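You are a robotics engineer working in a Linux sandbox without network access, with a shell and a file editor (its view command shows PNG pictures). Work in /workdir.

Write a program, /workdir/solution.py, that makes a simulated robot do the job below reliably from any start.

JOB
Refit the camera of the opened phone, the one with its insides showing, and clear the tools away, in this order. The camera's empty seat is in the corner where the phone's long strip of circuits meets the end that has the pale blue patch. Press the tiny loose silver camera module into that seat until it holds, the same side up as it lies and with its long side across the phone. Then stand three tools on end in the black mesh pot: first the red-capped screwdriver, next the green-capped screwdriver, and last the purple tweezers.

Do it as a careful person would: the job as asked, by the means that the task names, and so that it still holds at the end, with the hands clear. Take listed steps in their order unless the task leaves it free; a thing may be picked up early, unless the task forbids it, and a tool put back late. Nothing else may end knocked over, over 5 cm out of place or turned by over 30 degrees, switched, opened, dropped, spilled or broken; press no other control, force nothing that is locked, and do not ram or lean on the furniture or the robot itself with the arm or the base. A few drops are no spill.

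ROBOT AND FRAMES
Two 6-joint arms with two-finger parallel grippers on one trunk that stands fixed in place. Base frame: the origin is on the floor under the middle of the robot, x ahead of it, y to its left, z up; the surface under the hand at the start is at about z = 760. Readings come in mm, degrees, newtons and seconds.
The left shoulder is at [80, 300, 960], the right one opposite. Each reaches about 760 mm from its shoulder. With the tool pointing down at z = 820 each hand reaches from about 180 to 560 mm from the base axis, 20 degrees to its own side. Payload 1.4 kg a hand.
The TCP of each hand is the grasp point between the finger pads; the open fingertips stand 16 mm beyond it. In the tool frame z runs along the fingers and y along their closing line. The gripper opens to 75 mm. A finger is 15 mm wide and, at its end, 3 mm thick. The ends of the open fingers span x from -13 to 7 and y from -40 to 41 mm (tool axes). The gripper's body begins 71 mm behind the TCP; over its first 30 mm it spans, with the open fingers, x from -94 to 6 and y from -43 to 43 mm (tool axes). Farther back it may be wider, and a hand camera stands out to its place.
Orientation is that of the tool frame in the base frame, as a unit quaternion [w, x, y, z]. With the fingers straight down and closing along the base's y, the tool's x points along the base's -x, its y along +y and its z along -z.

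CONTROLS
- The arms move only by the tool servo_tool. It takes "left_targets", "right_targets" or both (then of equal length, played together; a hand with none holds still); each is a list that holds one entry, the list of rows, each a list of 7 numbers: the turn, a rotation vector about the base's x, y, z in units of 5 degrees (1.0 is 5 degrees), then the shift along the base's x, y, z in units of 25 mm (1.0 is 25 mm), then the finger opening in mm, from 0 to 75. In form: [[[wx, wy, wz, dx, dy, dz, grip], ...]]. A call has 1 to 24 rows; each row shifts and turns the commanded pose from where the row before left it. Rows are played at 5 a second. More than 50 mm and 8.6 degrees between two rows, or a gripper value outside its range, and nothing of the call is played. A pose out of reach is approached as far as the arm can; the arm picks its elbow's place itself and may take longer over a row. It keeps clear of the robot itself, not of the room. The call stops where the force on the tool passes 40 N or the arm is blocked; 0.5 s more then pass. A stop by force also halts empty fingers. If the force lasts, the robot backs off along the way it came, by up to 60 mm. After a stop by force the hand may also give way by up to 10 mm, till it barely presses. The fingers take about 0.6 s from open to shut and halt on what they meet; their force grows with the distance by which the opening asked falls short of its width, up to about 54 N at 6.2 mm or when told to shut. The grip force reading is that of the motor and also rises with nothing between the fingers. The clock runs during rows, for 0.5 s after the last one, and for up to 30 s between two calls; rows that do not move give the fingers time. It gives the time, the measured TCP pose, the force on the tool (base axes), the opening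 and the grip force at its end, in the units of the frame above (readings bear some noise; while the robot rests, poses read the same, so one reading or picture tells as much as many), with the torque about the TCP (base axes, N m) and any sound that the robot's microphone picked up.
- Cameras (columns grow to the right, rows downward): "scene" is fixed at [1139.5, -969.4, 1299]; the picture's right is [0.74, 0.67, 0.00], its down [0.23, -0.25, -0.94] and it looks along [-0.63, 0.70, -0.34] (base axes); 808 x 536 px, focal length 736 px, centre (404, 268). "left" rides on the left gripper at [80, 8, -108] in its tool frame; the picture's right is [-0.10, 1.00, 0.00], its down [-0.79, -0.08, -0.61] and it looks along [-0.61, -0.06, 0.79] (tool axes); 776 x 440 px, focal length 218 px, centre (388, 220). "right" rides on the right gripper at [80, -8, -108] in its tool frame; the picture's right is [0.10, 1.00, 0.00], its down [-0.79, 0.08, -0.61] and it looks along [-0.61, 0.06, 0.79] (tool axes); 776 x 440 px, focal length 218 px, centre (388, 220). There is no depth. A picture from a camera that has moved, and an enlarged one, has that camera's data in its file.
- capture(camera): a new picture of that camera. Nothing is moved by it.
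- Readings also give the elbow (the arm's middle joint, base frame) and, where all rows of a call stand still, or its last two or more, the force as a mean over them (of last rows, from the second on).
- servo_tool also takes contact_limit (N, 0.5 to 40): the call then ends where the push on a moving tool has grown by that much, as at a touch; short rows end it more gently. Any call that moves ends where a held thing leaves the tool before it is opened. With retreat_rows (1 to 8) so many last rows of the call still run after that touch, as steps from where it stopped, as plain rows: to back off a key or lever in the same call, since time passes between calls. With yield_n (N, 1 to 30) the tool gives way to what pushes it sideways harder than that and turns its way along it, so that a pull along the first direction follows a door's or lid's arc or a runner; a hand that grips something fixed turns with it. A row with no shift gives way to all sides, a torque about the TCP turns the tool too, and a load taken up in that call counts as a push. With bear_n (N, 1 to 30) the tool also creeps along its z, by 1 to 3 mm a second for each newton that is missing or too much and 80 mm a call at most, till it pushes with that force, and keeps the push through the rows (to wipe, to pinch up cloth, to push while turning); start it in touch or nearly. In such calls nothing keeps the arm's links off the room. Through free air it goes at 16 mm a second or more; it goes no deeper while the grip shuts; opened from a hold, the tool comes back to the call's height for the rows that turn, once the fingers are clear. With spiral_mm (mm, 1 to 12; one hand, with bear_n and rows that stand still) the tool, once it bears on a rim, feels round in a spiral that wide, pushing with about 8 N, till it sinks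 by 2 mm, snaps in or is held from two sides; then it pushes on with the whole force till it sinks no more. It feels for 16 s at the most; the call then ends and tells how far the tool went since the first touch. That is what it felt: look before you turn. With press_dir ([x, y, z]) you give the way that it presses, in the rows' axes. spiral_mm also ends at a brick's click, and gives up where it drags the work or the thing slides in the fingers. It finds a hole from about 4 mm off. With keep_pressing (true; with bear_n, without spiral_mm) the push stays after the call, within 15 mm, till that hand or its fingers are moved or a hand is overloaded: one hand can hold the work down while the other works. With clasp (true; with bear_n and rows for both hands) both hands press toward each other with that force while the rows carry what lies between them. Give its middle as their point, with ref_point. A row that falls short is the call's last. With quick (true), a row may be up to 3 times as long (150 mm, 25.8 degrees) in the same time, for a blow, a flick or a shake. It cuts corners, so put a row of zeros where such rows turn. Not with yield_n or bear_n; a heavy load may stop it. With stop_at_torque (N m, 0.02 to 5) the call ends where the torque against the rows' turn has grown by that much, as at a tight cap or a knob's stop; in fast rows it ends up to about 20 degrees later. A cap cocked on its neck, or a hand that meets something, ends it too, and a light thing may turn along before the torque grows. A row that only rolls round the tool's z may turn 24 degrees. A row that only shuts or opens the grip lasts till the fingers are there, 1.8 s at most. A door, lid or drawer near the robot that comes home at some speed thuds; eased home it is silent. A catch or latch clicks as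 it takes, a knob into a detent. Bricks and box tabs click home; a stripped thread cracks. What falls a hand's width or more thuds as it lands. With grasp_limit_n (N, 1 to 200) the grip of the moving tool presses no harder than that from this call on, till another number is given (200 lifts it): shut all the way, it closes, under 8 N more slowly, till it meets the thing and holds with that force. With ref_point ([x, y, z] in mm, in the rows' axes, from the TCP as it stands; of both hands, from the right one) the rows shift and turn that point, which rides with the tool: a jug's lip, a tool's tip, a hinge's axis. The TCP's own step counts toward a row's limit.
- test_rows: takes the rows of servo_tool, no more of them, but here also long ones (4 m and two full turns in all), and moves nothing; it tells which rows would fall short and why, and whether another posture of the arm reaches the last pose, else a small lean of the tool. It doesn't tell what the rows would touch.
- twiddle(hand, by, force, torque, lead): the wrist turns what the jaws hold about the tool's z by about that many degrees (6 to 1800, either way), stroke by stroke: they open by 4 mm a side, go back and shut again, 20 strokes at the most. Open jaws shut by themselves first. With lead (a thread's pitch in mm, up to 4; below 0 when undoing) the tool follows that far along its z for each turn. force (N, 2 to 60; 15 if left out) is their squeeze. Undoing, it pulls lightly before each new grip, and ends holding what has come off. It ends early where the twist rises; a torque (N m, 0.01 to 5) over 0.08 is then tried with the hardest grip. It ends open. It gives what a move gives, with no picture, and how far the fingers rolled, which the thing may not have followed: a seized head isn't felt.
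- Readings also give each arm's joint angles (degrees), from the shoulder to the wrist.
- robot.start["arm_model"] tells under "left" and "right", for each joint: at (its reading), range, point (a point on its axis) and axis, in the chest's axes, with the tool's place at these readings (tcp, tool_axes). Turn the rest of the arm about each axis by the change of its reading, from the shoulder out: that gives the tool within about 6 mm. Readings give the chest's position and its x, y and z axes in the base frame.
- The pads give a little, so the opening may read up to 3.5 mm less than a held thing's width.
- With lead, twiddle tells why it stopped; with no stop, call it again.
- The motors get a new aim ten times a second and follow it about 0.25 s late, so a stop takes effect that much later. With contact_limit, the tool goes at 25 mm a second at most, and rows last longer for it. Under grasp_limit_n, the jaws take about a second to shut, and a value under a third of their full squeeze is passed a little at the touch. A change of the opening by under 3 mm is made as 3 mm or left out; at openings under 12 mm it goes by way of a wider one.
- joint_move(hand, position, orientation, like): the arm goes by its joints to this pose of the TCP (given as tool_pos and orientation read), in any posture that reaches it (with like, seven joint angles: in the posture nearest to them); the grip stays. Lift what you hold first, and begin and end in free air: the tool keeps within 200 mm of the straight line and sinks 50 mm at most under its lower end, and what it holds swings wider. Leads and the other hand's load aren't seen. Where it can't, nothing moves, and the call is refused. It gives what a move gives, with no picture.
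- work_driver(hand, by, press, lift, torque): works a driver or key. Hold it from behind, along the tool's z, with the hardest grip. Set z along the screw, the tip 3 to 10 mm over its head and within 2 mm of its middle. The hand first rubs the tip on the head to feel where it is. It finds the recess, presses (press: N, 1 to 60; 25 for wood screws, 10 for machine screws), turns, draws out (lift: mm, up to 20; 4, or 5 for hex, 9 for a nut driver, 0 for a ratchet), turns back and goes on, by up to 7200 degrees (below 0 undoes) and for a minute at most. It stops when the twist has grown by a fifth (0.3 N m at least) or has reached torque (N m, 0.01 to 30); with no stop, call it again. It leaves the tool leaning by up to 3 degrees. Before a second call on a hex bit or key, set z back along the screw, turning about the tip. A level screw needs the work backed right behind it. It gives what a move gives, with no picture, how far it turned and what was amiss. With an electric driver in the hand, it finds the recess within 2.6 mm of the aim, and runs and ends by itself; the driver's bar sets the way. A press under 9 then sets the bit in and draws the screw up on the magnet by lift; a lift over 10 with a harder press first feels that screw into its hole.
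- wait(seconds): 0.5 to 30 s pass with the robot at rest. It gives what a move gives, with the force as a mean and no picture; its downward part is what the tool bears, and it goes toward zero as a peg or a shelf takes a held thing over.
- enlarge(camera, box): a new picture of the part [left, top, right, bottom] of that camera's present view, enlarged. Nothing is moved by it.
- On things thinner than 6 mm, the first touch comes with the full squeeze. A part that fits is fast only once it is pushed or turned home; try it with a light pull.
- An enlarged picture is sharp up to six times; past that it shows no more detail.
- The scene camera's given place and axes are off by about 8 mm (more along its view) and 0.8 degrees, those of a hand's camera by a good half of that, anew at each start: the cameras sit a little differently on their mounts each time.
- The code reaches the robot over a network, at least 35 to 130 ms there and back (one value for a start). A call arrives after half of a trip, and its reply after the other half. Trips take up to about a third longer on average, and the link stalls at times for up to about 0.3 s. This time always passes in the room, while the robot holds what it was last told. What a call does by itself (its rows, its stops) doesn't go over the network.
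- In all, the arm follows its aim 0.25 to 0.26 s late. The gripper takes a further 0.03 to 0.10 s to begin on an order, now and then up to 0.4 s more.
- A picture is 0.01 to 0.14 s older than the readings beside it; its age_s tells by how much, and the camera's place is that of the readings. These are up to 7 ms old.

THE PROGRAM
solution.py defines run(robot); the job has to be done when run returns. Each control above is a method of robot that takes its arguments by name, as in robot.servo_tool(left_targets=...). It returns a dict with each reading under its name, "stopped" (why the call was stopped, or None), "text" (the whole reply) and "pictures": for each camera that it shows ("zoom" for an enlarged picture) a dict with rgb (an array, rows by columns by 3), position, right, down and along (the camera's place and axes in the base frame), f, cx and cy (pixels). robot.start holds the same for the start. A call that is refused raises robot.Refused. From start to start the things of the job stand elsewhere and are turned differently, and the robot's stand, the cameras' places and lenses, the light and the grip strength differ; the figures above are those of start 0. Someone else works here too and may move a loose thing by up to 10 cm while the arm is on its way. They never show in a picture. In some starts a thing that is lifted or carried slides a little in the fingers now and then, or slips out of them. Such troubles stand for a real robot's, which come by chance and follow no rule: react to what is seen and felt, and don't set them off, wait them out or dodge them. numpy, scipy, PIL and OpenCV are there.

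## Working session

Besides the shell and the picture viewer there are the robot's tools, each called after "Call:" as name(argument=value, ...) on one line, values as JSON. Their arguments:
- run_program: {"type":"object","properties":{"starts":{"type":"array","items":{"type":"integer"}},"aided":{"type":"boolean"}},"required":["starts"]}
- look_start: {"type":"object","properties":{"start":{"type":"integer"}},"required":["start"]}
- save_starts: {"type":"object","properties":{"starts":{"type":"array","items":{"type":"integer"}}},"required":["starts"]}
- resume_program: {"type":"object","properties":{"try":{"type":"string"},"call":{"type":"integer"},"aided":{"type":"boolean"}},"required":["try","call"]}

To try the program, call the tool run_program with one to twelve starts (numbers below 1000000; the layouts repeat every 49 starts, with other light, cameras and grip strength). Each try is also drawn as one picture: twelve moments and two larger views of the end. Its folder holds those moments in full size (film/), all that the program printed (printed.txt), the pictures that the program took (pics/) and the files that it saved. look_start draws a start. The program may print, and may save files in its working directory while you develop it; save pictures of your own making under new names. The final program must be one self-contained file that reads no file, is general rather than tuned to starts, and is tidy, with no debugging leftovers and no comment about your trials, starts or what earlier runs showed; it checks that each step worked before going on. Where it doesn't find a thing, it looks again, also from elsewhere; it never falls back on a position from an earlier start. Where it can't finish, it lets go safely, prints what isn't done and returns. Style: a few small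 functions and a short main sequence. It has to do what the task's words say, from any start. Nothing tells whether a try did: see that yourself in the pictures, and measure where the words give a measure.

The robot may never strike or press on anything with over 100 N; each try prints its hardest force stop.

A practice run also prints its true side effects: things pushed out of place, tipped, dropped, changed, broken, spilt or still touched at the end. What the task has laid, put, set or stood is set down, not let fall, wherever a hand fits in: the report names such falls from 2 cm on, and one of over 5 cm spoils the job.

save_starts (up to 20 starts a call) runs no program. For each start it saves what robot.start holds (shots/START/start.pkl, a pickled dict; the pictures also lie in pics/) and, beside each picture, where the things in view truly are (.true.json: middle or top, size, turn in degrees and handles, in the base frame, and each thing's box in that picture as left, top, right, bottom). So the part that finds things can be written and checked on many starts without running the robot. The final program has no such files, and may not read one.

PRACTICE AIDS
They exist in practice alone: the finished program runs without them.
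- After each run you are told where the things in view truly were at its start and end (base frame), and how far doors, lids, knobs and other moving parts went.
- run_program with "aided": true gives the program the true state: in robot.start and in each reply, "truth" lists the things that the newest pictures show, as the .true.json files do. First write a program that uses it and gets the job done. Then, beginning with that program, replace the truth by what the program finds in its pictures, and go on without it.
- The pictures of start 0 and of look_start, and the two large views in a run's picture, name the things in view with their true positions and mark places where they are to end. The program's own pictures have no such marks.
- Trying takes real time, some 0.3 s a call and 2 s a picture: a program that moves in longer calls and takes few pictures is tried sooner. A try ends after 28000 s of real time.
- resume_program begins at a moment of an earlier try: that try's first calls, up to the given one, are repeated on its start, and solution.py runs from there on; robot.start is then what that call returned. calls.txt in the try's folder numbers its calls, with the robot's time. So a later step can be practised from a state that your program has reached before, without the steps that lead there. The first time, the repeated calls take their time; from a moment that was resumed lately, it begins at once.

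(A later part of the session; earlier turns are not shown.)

Call:
run_program(starts=[0], aided=true)

```text
start 0: the program ran to its end; ended at 9 s after 16 calls; force stops 0; side effects: none; picture: runs/004_start0/film.png
truly, at the start (base frame, mm): opened phone middle [419.0, -161.0, 763.0], turned 144.0 degrees; red-capped screwdriver middle [478.0, -267.0, 766.0], turned 87.0 degrees; pen pot middle [624.0, -197.0, 809.0], turned 109.0 degrees; green-capped screwdriver middle [482.0, -310.0, 766.0], turned 87.0 degrees; purple tweezers middle [478.0, -373.0, 764.0], turned -171.0 degrees; steel pry card middle [463.0, -310.0, 760.0], turned -138.0 degrees; purple tweezers leg middle [481.0, -375.0, 764.0], turned to -0.0 degrees (shut 0.0, open 1.0); heating plate switch middle [463.0, -418.0, 780.0], turned to -11.0 degrees (shut -11.0, open 11.0); green swivel cap middle [543.0, -302.0, 770.0], turned to -2.9 degrees (shut 0.0, open 360.0); red swivel cap middle [539.0, -259.0, 770.0], turned to -2.9 degrees (shut 0.0, open 360.0); steel tweezers leg middle [548.0, -329.0, 763.0], turned to -0.0 degrees (shut 0.0, open 1.0); steel tweezers middle [543.0, -325.0, 763.0], turned -154.0 degrees; camera module middle [540.0, -170.0, 761.0], turned -82.0 degrees; tape roll middle [616.0, -370.0, 770.0], turned -160.0 degrees; heating plate dial middle [464.0, -541.0, 788.0], turned to 0.0 degrees (shut 0.0, open 240.0); white phone middle [506.0, 79.0, 765.0], turned -85.0 degrees
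truly, at the end (base frame, mm): opened phone middle [419.0, -161.0, 763.0], turned 144.0 degrees; red-capped screwdriver middle [478.0, -267.0, 766.0], turned 87.0 degrees; pen pot middle [656.0, -190.0, 809.0], turned 105.0 degrees; green-capped screwdriver middle [482.0, -310.0, 766.0], turned 87.0 degrees; purple tweezers middle [478.0, -373.0, 764.0], turned -171.0 degrees; camera module middle [540.0, -170.0, 761.0], turned -82.0 degrees; red swivel cap middle [539.0, -259.0, 770.0], turned to -2.9 degrees (shut 0.0, open 360.0); opened phone side key middle [429.0, -215.0, 764.0], slid to -0.0 (shut 0.0, open 1.0); green swivel cap middle [543.0, -302.0, 770.0], turned to -2.9 degrees (shut 0.0, open 360.0); cracked black phone side key middle [542.0, -39.0, 764.0], slid to -0.0 (shut 0.0, open 1.0); steel tweezers middle [543.0, -325.0, 763.0], turned -154.0 degrees; steel pry card middle [463.0, -310.0, 760.0], turned -138.0 degrees; steel tweezers leg middle [548.0, -329.0, 763.0], turned to -0.0 degrees (shut 0.0, open 1.0); cracked black phone middle [505.0, -4.0, 764.0], turned -88.0 degrees; purple tweezers leg middle [481.0, -375.0, 764.0], turned to -0.0 degrees (shut 0.0, open 1.0); tape roll middle [616.0, -370.0, 770.0], turned -160.0 degrees
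truly, parts that move: purple tweezers leg turns from 0 (shut) to 1 (open) degrees: -0 at the start, -0 to -0 on the way, -0 at the end; heating plate switch turns from -11 (shut) to 11 (open) degrees: -11 at the start, -11 to -11 on the way, -11 at the end; green swivel cap turns from 0 (shut) to 360 (open) degrees: -2.9 at the start, -2.9 to -2.9 on the way, -2.9 at the end; red swivel cap turns from 0 (shut) to 360 (open) degrees: -2.9 at the start, -2.9 to -2.9 on the way, -2.9 at the end; steel tweezers leg turns from 0 (shut) to 1 (open) degrees: -0 at the start, -0 to -0 on the way, -0 at the end; heating plate dial turns from 0 (shut) to 240 (open) degrees: 0 at the start, 0 to 0 on the way, 0 at the end; opened phone side key slides from 0 (shut) to 1 (open) mm: -0 at the start, -0 to -0 on the way, -0 at the end; white phone side key slides from 0 (shut) to 1 (open) mm: -0 at the start, -0 to -0 on the way, -0 at the end
5.0, 74.0, 7.0], 'yaw': 144.0, 'tilt': 0, 'foot_top_z': [760.0, 767.0]}, {'name': 'red-capped screwdriver', 'centre': [478.0, -267.0, 766.0], 'size': [10.0, 9.0, 118.0], 'yaw': 87.0, 'tilt': 86, 'foot_top_z': [756.0, 775.0]}, {'name': 'pen pot', 'centre': [656.0, -190.0, 809.0], 'size': [80.0, 80.0, 98.0], 'yaw': 105.0, 'tilt': 0, 'foot_top_z': [760.0, 858.0]}, {'name': 'green-capped screwdriver', 'centre': [482.0, -310.0, 766.0], 'size': [10.0, 9.0, 118.0], 'yaw': 87.0, 'tilt': 87, 'foot_top_z': [757.0, 775.0]}, {'name': 'purple tweezers', 'centre': [478.0, -373.0, 764.0], 'size': [127.0, 15.0, 8.0], 'yaw': -171.0, 'tilt': 0, 'foot_top_z': [760.0, 768.0]}, {'name': 'camera module', 'centre': [540.0, -170.0, 761.0], 'size': [10.0, 16.0, 3.0], 'yaw': -82.0, 'tilt': 0, 'foot_top_z': [760.0, 763.0]}, {'name': 'red swivel cap', 'centre': [539.0, -259.0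, 770.0], 'moves': 'turns', 'axis': [0.99, 0.13, 0.06], 'pivot': [539.0, -259.0, 770.0], 'now': -2.9, 'shut_open': [0.0, 360.0]}, {'name': 'opened phone side key', 'centre': [429.0, -215.0, 764.0], 'handles': [[428.0, -216.0, 764.0]], 'moves': 'slides', 'axis': [0.59, 0.81, 0.0], 'now': -0.0, 'shut_open': [0.0, 1.0]}, {'name': 'green swivel cap', 'centre': [543.0, -302.0, 770.0], 'moves': 'turns', 'axis': [0.99, 0.12, 0.06], 'pivot': [543.0, -302.0, 770.0], 'now': -2.9, 'shut_open': [0.0, 360.0]}, {'name': 'cracked black phone side key', 'centre': [542.0, -39.0, 764.0], 'handles': [[542.0, -41.0, 764.0]], 'moves': 'slides', 'axis': [-0.04, 1.0, 0.0], 'now': -0.0, 'shut_open': [0.0, 1.0]}, {'name': 'steel tweezers', 'centre': [543.0, -325.0, 763.0], 'size': [115.0, 8.0, 6.0], 'yaw': -154.0, 'tilt': 0, 'foot_top_z': [760.0, 766.0]}, {'name': 'steel pry card', 'centre': [463.0, -310.0, 760.0], 'size': [88.0, 18.0, 0.0], 'yaw': -138.0, 'tilt': 0, 'foot_top_z': [760.0, 760.0]}, {'name': 'steel tweezers leg', 'centre': [548.0, -329.0, 763.0], 'moves': 'turns', 'axis': [0.0, 0.0, -1.0], 'pivot': [586.0, -308.0, 763.0], 'now': -0.0, 'shut_open': [0.0, 1.0]}, {'name': 'cracked black phone', 'centre': [505.0, -4.0, 764.0], 'size': [74.0, 153.0, 7.0], 'yaw': -88.0, 'tilt': 0, 'foot_top_z': [760.0, 767.0]}, {'name': 'purple tweezers leg', 'centre': [481.0, -375.0, 764.0], 'moves': 'turns', 'axis': [0.0, 0.0, -1.0], 'pivot': [527.0, -365.0, 764.0], 'now': -0.0, 'shut_open': [0.0, 1.0]}, {'name': 'tape roll', 'centre': [616.0, -370.0, 770.0], 'size': [90.0, 88.0, 15.0], 'yaw': -160.0, 'tilt': 0, 'foot_top_z': [762.0, 777.0]}]
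```

```bash
cd /workdir/runs/004_start0; ls . pics; cut -c1-400 printed.txt | head -80; cat calls.txt | cut -c1-200
```

```text
.:
calls.txt
film
film.png
pics
printed.txt
solution.py

pics:
000_left.json
000_left.png
000_right.json
000_right.png
000_scene.json
000_scene.png
002_right.json
002_right.png
003_zoom.json
003_zoom.png
005_right.json
005_right.png
006_zoom.json
006_zoom.png
009_right.json
009_right.png
010_zoom.json
010_zoom.png
012_right.json
012_right.png
013_zoom.json
013_zoom.png
015_zoom.json
015_zoom.png
016_scene.json
016_scene.png
017_zoom.json
017_zoom.png
<class 'list'> ['opened phone', 'red-capped screwdriver', 'pen pot', 'green-capped screwdriver', 'purple tweezers', 'steel pry card', 'purple tweezers leg', 'heating plate switch', 'green swivel cap', 'red swivel cap', 'steel tweezers leg', 'steel tweezers', 'camera module', 'tape roll', 'heating plate dial', 'white phone']
cmd [420, -160, 840] got [419.6, -162.3, 843.6] rot err [0.23 0.   0.  ] [-4.3, -2.0, 0.4] None [] 2.2
clock: 2.2
left_tool_pos: [398.3, 297.2, 885.4]
left_orientation: [0.004, 0.004, 1.0, -0.004]
left_wrist_force: [0.4, -0.2, 0.4]
left_mean force: [-0.44, 0.07, -0.22]
left_torque: [0.01, 0.0, 0.0]
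left_gripper_width: 74.9
left_gripper_force: 0.0
left_joint angles: [0.3, 26.6, 0.0, 93.2, 59.8, 89.6, -0.2]
left_elbow: [198.0, 299.1, 1196.0]
right_tool_pos: [419.6, -162.3, 843.6]
right_orientation: [0.0, 0.0, 1.0, 0.002]
right_wrist_force: [-4.3, -2.0, 0.4]
right_mean force: [-5.4, -2.23, -0.35]
right_torque: [0.03, 0.0, 0.04]
right_gripper_width: 74.9
right_gripper_force: 0.1
right_joint angles: [18.8, 39.2, 0.0, 83.1, 57.6, 89.8, 18.8]
right_elbow: [237.0, -239.9, 1164.9]
right joints allow a turn about the tool's z of: [100.0, -140.0]
chest position: [0.0, -0.0, 959.9]
chest axes: [[1.0, 0.0, 0.0], [0.0, 1.0, 0.0], [0.0, 0.0, 1.0]]
taken
2.20 times; it has an f, cx and cy of its own {'position': array([ 339.1, -171.5,  951.7]), 'right': array([-0.0978,  0.9952,  0.0011]), 'down': array([0.7864, 0.0766, 0.6129]), 'along': array([ 0.61  ,  0.0607, -0.7901]), 'f': 480.1, 'cx': 388.0, 'cy': 352.0, 'age_s': 0.098, 'rgb': (440, 776, 3)}
cmd [420, -160, 800] got [421.8, -161.0, 806.1] rot err [ 0.34 -0.34 -0.11] [-2.4, 0.7, 1.6] None [] 3.8
cmd [470, -200, 800] got [469.4, -199.1, 803.3] rot err [ 0.11 -0.34 -0.34] [-5.5, -0.1, 0.9] None [] 5.6
cmd [520, -170, 790] got [521.6, -171.5, 794.7] rot err [ 0.11 -0.34 -0.23] [-8.7, -1.8, 1.5] None [] 7.5
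{'position': array([ 441.1, -180.2,  902.6]), 'right': array([-9.420e-02,  9.956e-01,  5.000e-04]), 'down': array([0.7839, 0.0739, 0.6165]), 'along': array([ 0.6137,  0.0584, -0.7874]), 'f': 960.2, 'cx': 388.0, 'cy': 308.0, 'age_s': 0.112, 'rgb': (440, 776, 3)}
cmd [520, -170, 790] got [522.8, -171.0, 794.0] rot err [ 0.11 -0.34 -0.23] [-1.0, -1.0, 0.9] None [] 9.1
[{'name': 'opened phone', 'centre': [419.0, -161.0, 763.0], 'size': [155.0, 74.0, 7.0], 'yaw': 144.0, 'tilt': 0, 'foot_top_z': [760.0, 767.0]}, {'name': 'red-capped screwdriver', 'centre': [478.0, -267.0, 766.0], 'size': [10.0, 9.0, 118.0], 'yaw': 87.0, 'tilt': 86, 'foot_top_z': [756.0, 775.0]}, {'name': 'pen pot', 'centre': [656.0, -190.0, 809.0], 'size': [80.0, 80.0, 98.0], 'yaw': 105.0, 'tilt':
1 2.2 s servo_tool
2 2.3 s capture
3 2.4 s enlarge
4 3.8 s servo_tool
5 3.9 s capture
6 4.0 s enlarge
7 5.6 s servo_tool
8 5.7 s capture
9 5.8 s enlarge
10 7.5 s servo_tool
11 7.5 s capture
12 7.7 s enlarge
13 9.1 s servo_tool
14 9.2 s enlarge
15 9.3 s capture
16 9.4 s enlarge
```

View /workdir/runs/004_start0/film.png

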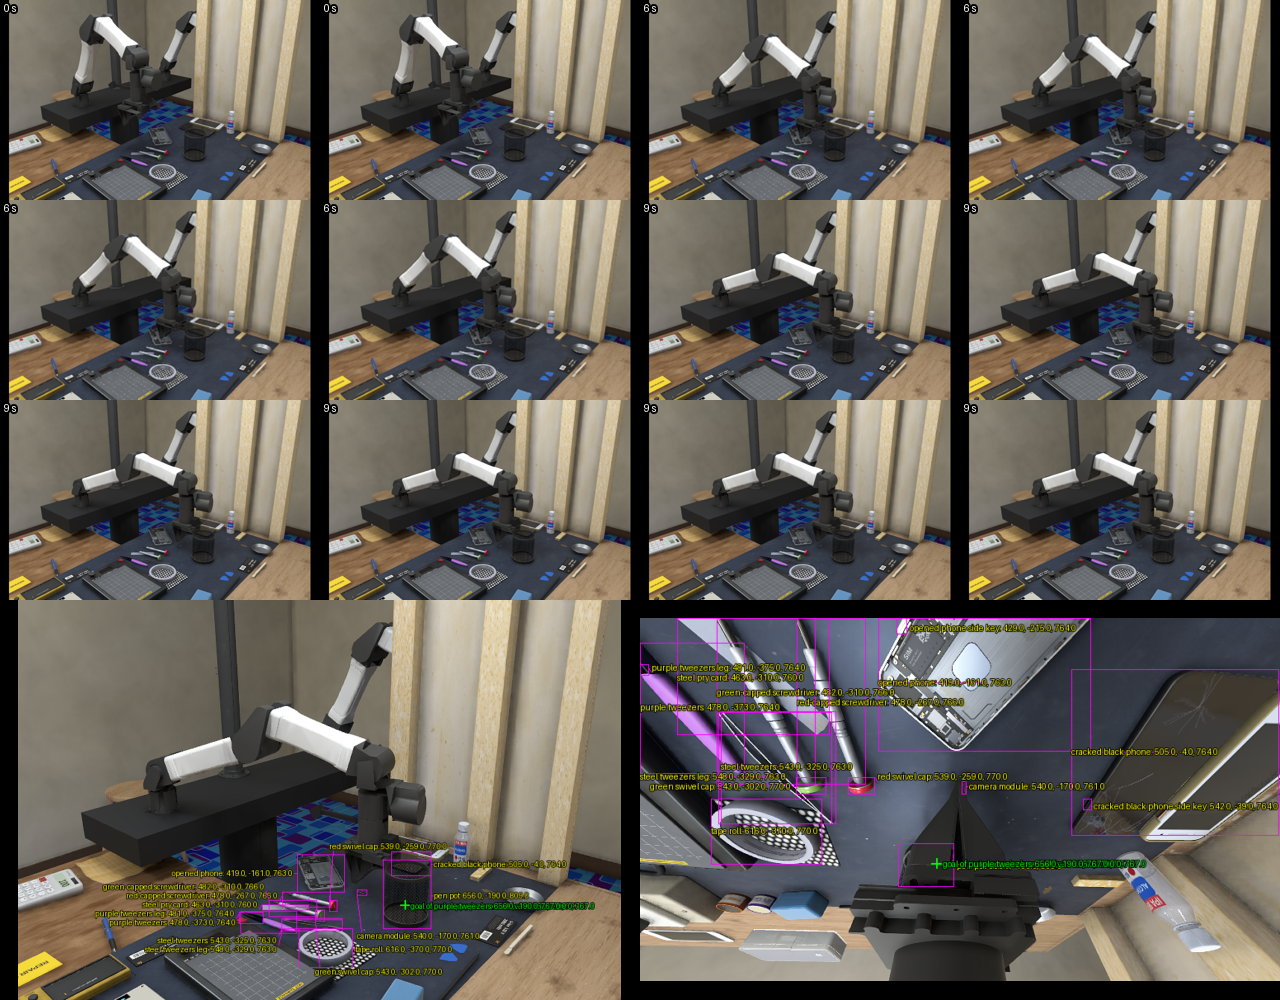

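View /workdir/runs/004_start0/pics/005_right.png

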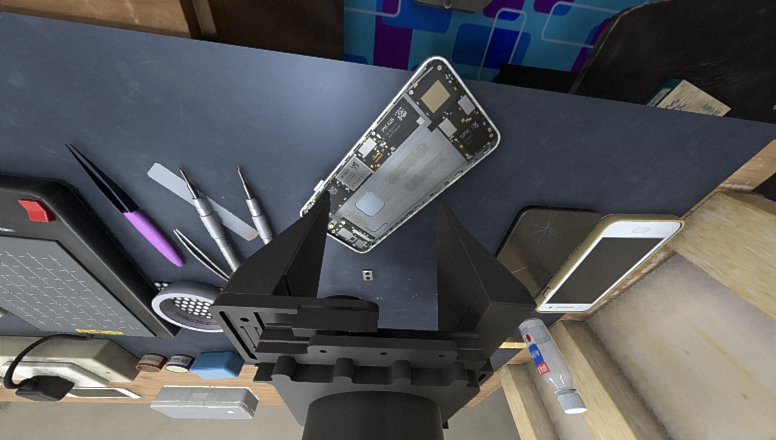

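View /workdir/runs/004_start0/pics/003_zoom.png

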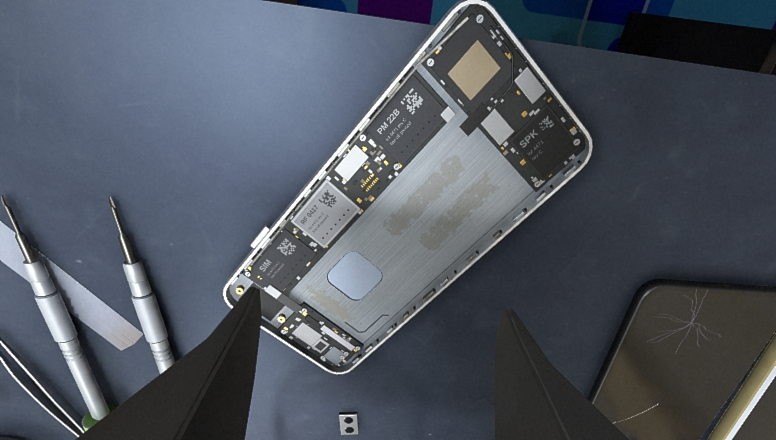

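View /workdir/runs/004_start0/pics/010_zoom.png

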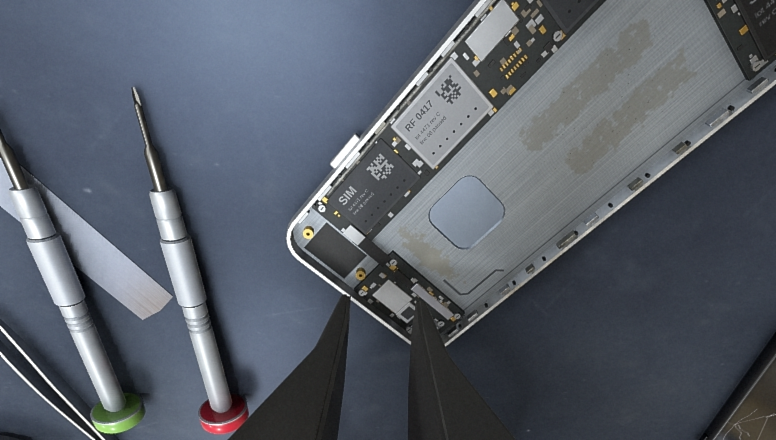

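View /workdir/runs/004_start0/pics/013_zoom.png

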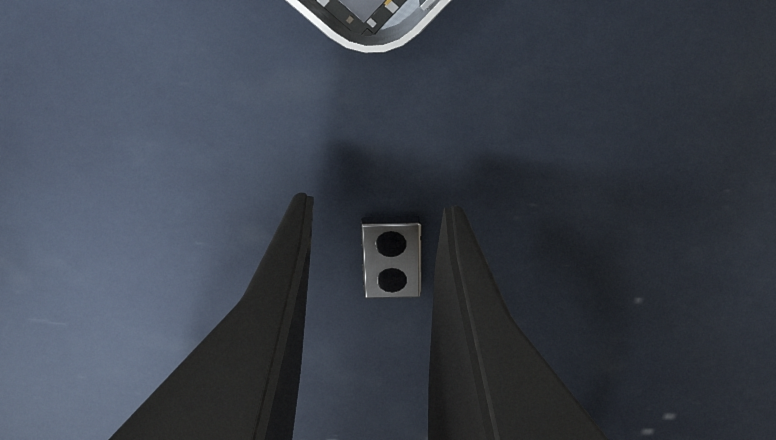

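View /workdir/runs/004_start0/pics/017_zoom.png

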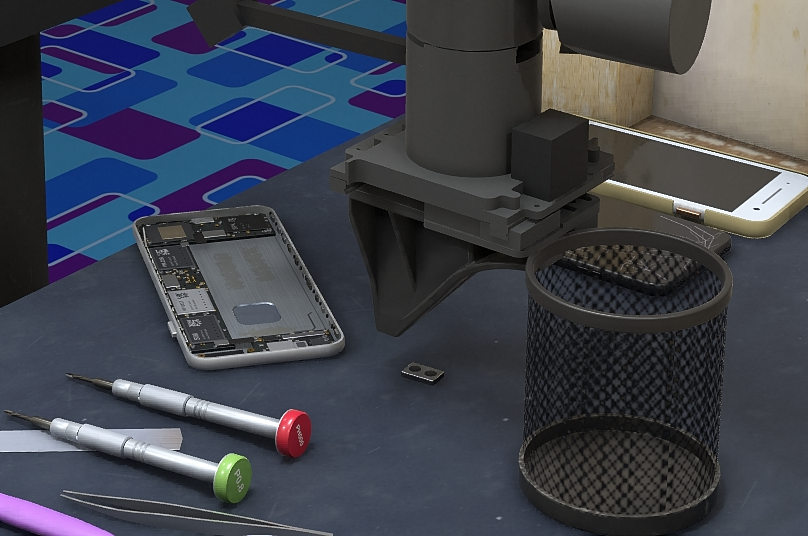

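```bash
cd /workdir; cat > devlib.py <<'E'
import numpy as np, pickle
from scipy.spatial.transform import Rotation as Rot
np.set_printoptions(precision=2,suppress=True,linewidth=200)
def quat2R(q): return Rot.from_quat([q[1],q[2],q[3],q[0]])
DOWN=Rot.from_matrix(np.diag([-1.,1,-1]))
def ori(yaw=0,pitch=0,roll=0):
    return Rot.from_euler('z',yaw,degrees=True)*Rot.from_euler('y',-pitch,degrees=True)*Rot.from_euler('x',roll,degrees=True)*DOWN
class Dev:
    def __init__(s,robot):
        s.robot=robot; s.r=robot.start; s.log=[]
        s.p=np.array(s.r['right_tool_pos']); s.R=quat2R(s.r['right_orientation']); s.g=75
        s.T={t['name']:t for t in robot.start.get('truth',[])}
    def go(s,p,R=None,g=None,still=2,step=25,**k):
        R=s.R if R is None else R; g=s.g if g is None else g
        d=np.array(p)-s.p; w=(R*s.R.inv()).as_rotvec(degrees=True)
        n=int(max(1,np.ceil(np.linalg.norm(d)/step),np.ceil(np.linalg.norm(w)/7)))
        rows=[[*(w/n/5),*(d/n/25),g]]*n+[[0]*6+[g]]*still
        for i in range(0,len(rows),24):
            r=s.robot.servo_tool(right_targets=[[list(map(float,x)) for x in rows[i:i+24]]],**k)
        s.p=np.array(p,float);s.R=R;s.g=g;s.r=r
        print('cmd',s.p,'got',r['right_tool_pos'],'rot err',(quat2R(r['right_orientation'])*R.inv()).as_rotvec(degrees=True),r['right_wrist_force'],r['stopped'],r['right_gripper_width'],r['right_joint angles'])
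        return r
    def px(s,P,pic):
        d=np.array(P)-pic['position']; z=d@pic['along']
        return np.array([pic['cx']+pic['f']*(d@pic['right'])/z,pic['cy']+pic['f']*(d@pic['down'])/z])
    def cap(s,cam='right',tag=''):
        r=s.robot.capture(camera=cam); s.pic=r['pictures'][cam]
        s.log.append(dict(tag=tag,cam=cam,pic=s.pic,r={k:v for k,v in s.r.items() if k.startswith('right')},truth=r.get('truth'))); return s.pic
    def zoom(s,c,z,cam='right',tag=''):
        W,H=(776,440) if cam!='scene' else (808,536)
        w,h=W/z/2,H/z/2
        r=s.robot.enlarge(camera=cam,box=[float(c[0]-w),float(c[1]-h),float(c[0]+w),float(c[1]+h)])
        s.log.append(dict(tag=tag,cam=cam+'zoom',pic=r['pictures']['zoom'],r={k:v for k,v in s.r.items() if k.startswith('right')},truth=r.get('truth'))); return r['pictures']['zoom']
    def save(s):
        pickle.dump(dict(log=s.log,model=s.robot.start.get('arm_model'),T=s.T),open('log.pkl','wb'))
E
cat > mk.sh <<'E'
#!/bin/bash
# dev only: solution.py = devlib + stdin
cat /workdir/devlib.py - > /workdir/solution.py
E
chmod +x mk.sh
./mk.sh <<'E'
def run(robot):
    d=Dev(robot)
    ph=d.T['opened phone']; c=np.array(ph['centre']); Rp=Rot.from_euler('z',ph['yaw'],degrees=True)
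    seat=c+Rp.apply([-68,20,2])
    print(seat)
    sc=robot.start['pictures']['scene']
    d.go([390,-200,870],ori(0),75)
    for yaw,pitch,back in [(0,0,30),(0,0,0),(54,0,20),(-36,0,20),(-90,0,20),(54,-25,20),(100,0,20)]:
        R=ori(yaw,pitch)
        off=Rot.from_euler('z',yaw,degrees=True).apply([back,0,0])
        d.go(seat+off+[0,0,70],R,75)
        d.go(seat+off+[0,0,35],R,75)
        pic=d.cap(); d.zoom(d.px(seat,pic),5); d.zoom(d.px(c,pic),2)
    d.go([330,-300,830],ori(0),75)
    d.go([330,-300,830],ori(0),20)
    d.zoom(d.px([350,-300,860],sc),5,'scene')
    d.go([330,-300,830],ori(-45),20)
    d.zoom(d.px([350,-300,860],sc),5,'scene')
    d.go([330,-300,830],ori(45),20)
    d.zoom(d.px([350,-300,860],sc),5,'scene')
    d.zoom(d.px(seat,sc),8,'scene')
    d.save()
E
```

```text
(no output)
```

Call:
run_program(starts=[0], aided=true)

```text
start 0: the program crashed; ended at 6 s after 6 calls; force stops 0; side effects: none; picture: runs/005_start0/film.png
truly, at the start (base frame, mm): opened phone middle [419.0, -161.0, 763.0], turned 144.0 degrees; red-capped screwdriver middle [478.0, -267.0, 766.0], turned 87.0 degrees; pen pot middle [624.0, -197.0, 809.0], turned 109.0 degrees; green-capped screwdriver middle [482.0, -310.0, 766.0], turned 87.0 degrees; purple tweezers middle [478.0, -373.0, 764.0], turned -171.0 degrees; steel pry card middle [463.0, -310.0, 760.0], turned -138.0 degrees; purple tweezers leg middle [481.0, -375.0, 764.0], turned to -0.0 degrees (shut 0.0, open 1.0); heating plate switch middle [463.0, -418.0, 780.0], turned to -11.0 degrees (shut -11.0, open 11.0); green swivel cap middle [543.0, -302.0, 770.0], turned to -2.9 degrees (shut 0.0, open 360.0); red swivel cap middle [539.0, -259.0, 770.0], turned to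 -2.9 degrees (shut 0.0, open 360.0); steel tweezers leg middle [548.0, -329.0, 763.0], turned to -0.0 degrees (shut 0.0, open 1.0); steel tweezers middle [543.0, -325.0, 763.0], turned -154.0 degrees; camera module middle [540.0, -170.0, 761.0], turned -82.0 degrees; tape roll middle [616.0, -370.0, 770.0], turned -160.0 degrees; heating plate dial middle [464.0, -541.0, 788.0], turned to 0.0 degrees (shut 0.0, open 240.0); white phone middle [506.0, 79.0, 765.0], turned -85.0 degrees
truly, at the end (base frame, mm): opened phone middle [419.0, -161.0, 763.0], turned 144.0 degrees; red-capped screwdriver middle [478.0, -267.0, 766.0], turned 87.0 degrees; pen pot middle [624.0, -197.0, 809.0], turned 109.0 degrees; green-capped screwdriver middle [482.0, -310.0, 766.0], turned 87.0 degrees; purple tweezers middle [478.0, -373.0, 764.0], turned -171.0 degrees; red swivel cap middle [539.0, -259.0, 770.0], turned to -2.9 degrees (shut 0.0, open 360.0); camera module middle [540.0, -170.0, 761.0], turned -82.0 degrees; opened phone side key middle [429.0, -215.0, 764.0], slid to -0.0 (shut 0.0, open 1.0); green swivel cap middle [543.0, -302.0, 770.0], turned to -2.9 degrees (shut 0.0, open 360.0); steel pry card middle [463.0, -310.0, 760.0], turned -138.0 degrees; steel tweezers middle [543.0, -325.0, 763.0], turned -154.0 degrees; steel tweezers leg middle [548.0, -329.0, 763.0], turned to -0.0 degrees (shut 0.0, open 1.0); purple tweezers leg middle [481.0, -375.0, 764.0], turned to -0.0 degrees (shut 0.0, open 1.0); cracked black phone side key middle [542.0, -39.0, 764.0], slid to -0.0 (shut 0.0, open 1.0); tape roll middle [616.0, -370.0, 770.0], turned -160.0 degrees; heating plate switch middle [463.0, -418.0, 780.0], turned to -11.0 degrees (shut -11.0, open 11.0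)
truly, parts that move: purple tweezers leg turns from 0 (shut) to 1 (open) degrees: -0 at the start, -0 to -0 on the way, -0 at the end; heating plate switch turns from -11 (shut) to 11 (open) degrees: -11 at the start, -11 to -11 on the way, -11 at the end; green swivel cap turns from 0 (shut) to 360 (open) degrees: -2.9 at the start, -2.9 to -2.9 on the way, -2.9 at the end; red swivel cap turns from 0 (shut) to 360 (open) degrees: -2.9 at the start, -2.9 to -2.9 on the way, -2.9 at the end; steel tweezers leg turns from 0 (shut) to 1 (open) degrees: -0 at the start, -0 to -0 on the way, -0 at the end; heating plate dial turns from 0 (shut) to 240 (open) degrees: 0 at the start, 0 to 0 on the way, 0 at the end; opened phone side key slides from 0 (shut) to 1 (open) mm: -0 at the start, -0 to -0 on the way, -0 at the end; cracked black phone side key slides from 0 (shut) to 1 (open) mm: -0 at the start, -0 to -0 on the way, -0 at the end
[ 462.26 -217.15  765.  ]
cmd [ 390. -200.  870.] got [388.8, -202.7, 872.1] rot err [0.   0.23 0.  ] [-3.0, -1.4, 0.4] None 74.9 [14.6, 28.6, 0.0, 93.5, 58.1, 89.9, 14.6]
cmd [ 492.26 -217.15  835.  ] got [492.8, -215.5, 839.9] rot err [ 0.   -0.57 -0.11] [-6.5, -1.0, 0.4] None 74.9 [10.1, 53.6, 0.0, 58.5, 67.4, 90.1, 10.2]
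cmd [ 492.26 -217.15  800.  ] got [495.2, -215.6, 806.5] rot err [ 0.11 -0.69 -0.11] [0.0, 0.7, 1.6] None 74.9 [10.0, 55.9, 0.0, 61.7, 61.6, 90.1, 10.1]
Traceback (most recent call last):
  File "solution.py", line 48, in run
    pic=d.cap(); d.zoom(d.px(seat,pic),5); d.zoom(d.px(c,pic),2)
                                           ~~~~~~^^^^^^^^^^^^^^^
  File "solution.py", line 32, in zoom
    r=s.robot.enlarge(camera=cam,box=[float(c[0]-w),float(c[1]-h),float(c[0]+w),float(c[1]+h)])
Refused: -38.28843986325256 is not a number from 0 to 440
```

```bash
cd /workdir; python3 - <<'E'
import re
for f in ['devlib.py','solution.py']:
    s=open(f).read()
    s=s.replace("        w,h=W/z/2,H/z/2\n","        w,h=W/z/2,H/z/2\n        c=[np.clip(c[0],w+.01,W-w-.01),np.clip(c[1],h+.01,H-h-.01)]\n")
    open(f,'w').write(s)
E
```

```text
(no output)
```

Call:
run_program(starts=[0], aided=true)

```text
start 0: the program ran to its end; ended at 44 s after 44 calls; force stops 0; side effects: none; picture: runs/006_start0/film.png
truly, at the start (base frame, mm): opened phone middle [419.0, -161.0, 763.0], turned 144.0 degrees; red-capped screwdriver middle [478.0, -267.0, 766.0], turned 87.0 degrees; pen pot middle [624.0, -197.0, 809.0], turned 109.0 degrees; green-capped screwdriver middle [482.0, -310.0, 766.0], turned 87.0 degrees; purple tweezers middle [478.0, -373.0, 764.0], turned -171.0 degrees; steel pry card middle [463.0, -310.0, 760.0], turned -138.0 degrees; purple tweezers leg middle [481.0, -375.0, 764.0], turned to -0.0 degrees (shut 0.0, open 1.0); heating plate switch middle [463.0, -418.0, 780.0], turned to -11.0 degrees (shut -11.0, open 11.0); green swivel cap middle [543.0, -302.0, 770.0], turned to -2.9 degrees (shut 0.0, open 360.0); red swivel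 cap middle [539.0, -259.0, 770.0], turned to -2.9 degrees (shut 0.0, open 360.0); steel tweezers leg middle [548.0, -329.0, 763.0], turned to -0.0 degrees (shut 0.0, open 1.0); steel tweezers middle [543.0, -325.0, 763.0], turned -154.0 degrees; camera module middle [540.0, -170.0, 761.0], turned -82.0 degrees; tape roll middle [616.0, -370.0, 770.0], turned -160.0 degrees; heating plate dial middle [464.0, -541.0, 788.0], turned to 0.0 degrees (shut 0.0, open 240.0); white phone middle [506.0, 79.0, 765.0], turned -85.0 degrees
truly, at the end (base frame, mm): opened phone middle [417.0, -161.0, 763.0], turned 144.0 degrees; red-capped screwdriver middle [477.0, -269.0, 766.0], turned 100.0 degrees; pen pot middle [631.0, -186.0, 809.0], turned 101.0 degrees; green-capped screwdriver middle [482.0, -310.0, 766.0], turned 87.0 degrees; purple tweezers middle [478.0, -373.0, 764.0], turned -171.0 degrees; steel pry card middle [463.0, -310.0, 760.0], turned -138.0 degrees; opened phone side key middle [427.0, -215.0, 764.0], slid to -0.0 (shut 0.0, open 1.0); heating plate switch middle [463.0, -418.0, 780.0], turned to -11.0 degrees (shut -11.0, open 11.0); purple tweezers leg middle [481.0, -375.0, 764.0], turned to -0.0 degrees (shut 0.0, open 1.0); green swivel cap middle [543.0, -302.0, 770.0], turned to -2.9 degrees (shut 0.0, open 360.0); red swivel cap middle [537.0, -256.0, 770.0], turned to -39.1 degrees (shut 0.0, open 360.0); steel tweezers leg middle [548.0, -329.0, 763.0], turned to -0.0 degrees (shut 0.0, open 1.0); steel tweezers middle [543.0, -325.0, 763.0], turned -154.0 degrees; used phone battery middle [400.0, -555.0, 762.0], turned -94.0 degrees; pen middle [270.0, -570.0, 743.0], turned -20.0 degrees; heating plate dial middle [464.0, -541.0, 788.0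], turned to 0.0 degrees (shut 0.0, open 240.0)
truly, parts that move: purple tweezers leg turns from 0 (shut) to 1 (open) degrees: -0 at the start, -0 to -0 on the way, -0 at the end; heating plate switch turns from -11 (shut) to 11 (open) degrees: -11 at the start, -11 to -11 on the way, -11 at the end; green swivel cap turns from 0 (shut) to 360 (open) degrees: -2.9 at the start, -2.9 to -2.9 on the way, -2.9 at the end; red swivel cap turns from 0 (shut) to 360 (open) degrees: -2.9 at the start, -39.1 to -2.9 on the way, -39.1 at the end; steel tweezers leg turns from 0 (shut) to 1 (open) degrees: -0 at the start, -0 to -0 on the way, -0 at the end; heating plate dial turns from 0 (shut) to 240 (open) degrees: 0 at the start, 0 to 0 on the way, 0 at the end; opened phone side key slides from 0 (shut) to 1 (open) mm: -0 at the start, -0 to -0 on the way, -0 at the end; cracked black phone side key slides from 0 (shut) to 1 (open) mm: -0 at the start, -0 to -0 on the way, -0 at the end
.0, 61.7, 61.6, 90.1, 10.1]
cmd [ 462.26 -217.15  835.  ] got [464.0, -218.9, 830.5] rot err [-0.11  0.57 -0.11] [4.4, 0.4, 0.2] None 74.9 [10.3, 47.5, 0.0, 71.8, 61.2, 90.0, 10.4]
cmd [ 462.26 -217.15  800.  ] got [466.5, -217.9, 806.9] rot err [ 0.11 -0.92 -0.11] [0.3, 0.3, 2.6] None 74.9 [10.3, 48.4, 0.0, 75.6, 55.1, 90.0, 10.4]
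cmd [ 474.01 -200.97  835.  ] got [472.1, -203.5, 828.5] rot err [-0.37  0.97 -0.25] [2.3, -0.4, -2.2] None 74.9 [16.8, 48.8, 0.0, 70.1, 62.1, 90.0, -37.0]
cmd [ 474.01 -200.97  800.  ] got [477.8, -201.7, 808.3] rot err [ 0.26 -1.02 -0.25] [-0.5, 0.0, 1.8] None 74.9 [16.8, 49.5, 0.0, 73.3, 56.2, 90.0, -36.9]
cmd [ 478.44 -228.91  835.  ] got [477.3, -227.3, 830.8] rot err [-0.11  0.76  0.62] [5.2, 1.2, -0.8] None 74.9 [6.0, 47.8, 0.0, 71.3, 61.6, 90.0, 41.4]
cmd [ 478.44 -228.91  800.  ] got [481.5, -226.6, 807.0] rot err [ 0.11 -0.76  0.47] [0.4, 0.4, 1.8] None 74.9 [6.0, 49.0, 0.0, 74.5, 55.6, 90.0, 41.4]
cmd [ 462.26 -237.15  835.  ] got [461.1, -234.3, 830.8] rot err [-0.    0.65  0.32] [3.6, 0.5, -0.4] None 74.9 [3.1, 35.8, 0.0, 92.1, 52.7, 90.0, 92.7]
cmd [ 462.26 -237.15  800.  ] got [464.6, -234.1, 806.0] rot err [ 0.   -0.81  0.32] [-0.5, 0.4, 1.3] None 74.9 [3.1, 37.7, 0.0, 95.0, 46.4, 90.0, 92.7]
cmd [ 474.01 -200.97  835.  ] got [467.1, -218.1, 822.6] rot err [ -3.57 -15.29 -66.06] [-7.2, -2.1, 0.3] None 74.9 [9.9, 67.4, 0.0, 40.1, 87.4, 92.5, 24.4]
cmd [ 474.01 -200.97  800.  ] got [466.2, -217.7, 789.0] rot err [ -3.57 -15.29 -66.06] [-3.4, -2.0, 1.4] None 74.9 [9.9, 68.9, 0.0, 44.9, 81.1, 92.5, 24.5]
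cmd [ 458.78 -197.45  835.  ] got [449.6, -216.2, 813.6] rot err [  1.94  15.35 -65.86] [6.2, 1.4, -1.1] None 74.9 [10.1, 54.4, 0.0, 65.3, 69.8, 78.8, -24.6]
cmd [ 458.78 -197.45  800.  ] got [453.9, -215.0, 790.0] rot err [  3.08  14.06 -65.72] [-0.3, 0.8, 2.0] None 74.9 [10.1, 55.6, 0.0, 68.1, 64.1, 78.8, -24.6]
cmd [ 330. -300.  830.] got [321.7, -315.4, 811.8] rot err [ 14.44  -5.1  -65.03] [3.5, -0.3, -0.7] None 74.9 [-18.0, 10.6, 0.0, 137.3, 23.8, 78.0, 48.2]
cmd [ 330. -300.  830.] got [321.3, -315.3, 811.8] rot err [ 14.44  -4.97 -65.03] [1.0, 0.8, -1.0] None 19.8 [-18.0, 10.6, 0.0, 137.3, 23.9, 78.0, 48.2]
cmd [ 330. -300.  830.] got [320.5, -316.7, 812.4] rot err [  6.42 -13.7  -65.5 ] [1.5, -0.4, -1.7] None 19.8 [-14.4, -0.6, 0.0, 150.3, 16.1, 88.4, 96.7]
cmd [ 330. -300.  830.] got [321.4, -318.7, 813.6] rot err [ 13.9    6.15 -66.24] [1.9, -0.3, -1.6] None 19.8 [-14.3, 20.5, 0.0, 122.9, 37.8, 75.6, 7.1]
```

```bash
cd /workdir/runs/006_start0; ls pics | grep png | tr '\n' ' '; python3 - <<'E'
import pickle,numpy as np
from PIL import Image
L=pickle.load(open('log.pkl','rb'))['log']
print([ (i,l['cam']) for i,l in enumerate(L)])
W=Image.new('RGB',(776*2,440*2))
for k,i in enumerate([1,7,10,13]):
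    W.paste(Image.fromarray(L[i]['pic']['rgb']),((k%2)*776,(k//2)*440))
W.save('/workdir/tmp/a.png')
W=Image.new('RGB',(808*2,536*2))
for k,i in enumerate([-4,-3,-2,-1]):
    W.paste(Image.fromarray(L[i]['pic']['rgb']),((k%2)*808,(k//2)*536))
W.save('/workdir/tmp/b.png')
E
```

```text
000_left.png 000_right.png 000_scene.png 005_right.png 006_zoom.png 007_zoom.png 010_right.png 011_zoom.png 012_zoom.png 016_right.png 017_zoom.png 018_zoom.png 022_right.png 023_zoom.png 024_zoom.png 028_right.png 029_zoom.png 030_zoom.png 033_right.png 034_zoom.png 035_zoom.png 039_right.png 040_zoom.png 041_zoom.png 045_zoom.png 047_zoom.png 050_zoom.png 051_zoom.png [(0, 'right'), (1, 'rightzoom'), (2, 'rightzoom'), (3, 'right'), (4, 'rightzoom'), (5, 'rightzoom'), (6, 'right'), (7, 'rightzoom'), (8, 'rightzoom'), (9, 'right'), (10, 'rightzoom'), (11, 'rightzoom'), (12, 'right'), (13, 'rightzoom'), (14, 'rightzoom'), (15, 'right'), (16, 'rightzoom'), (17, 'rightzoom'), (18, 'right'), (19, 'rightzoom'), (20, 'rightzoom'), (21, 'scenezoom'), (22, 'scenezoom'), (23, 'scenezoom'), (24, 'scenezoom')]
```

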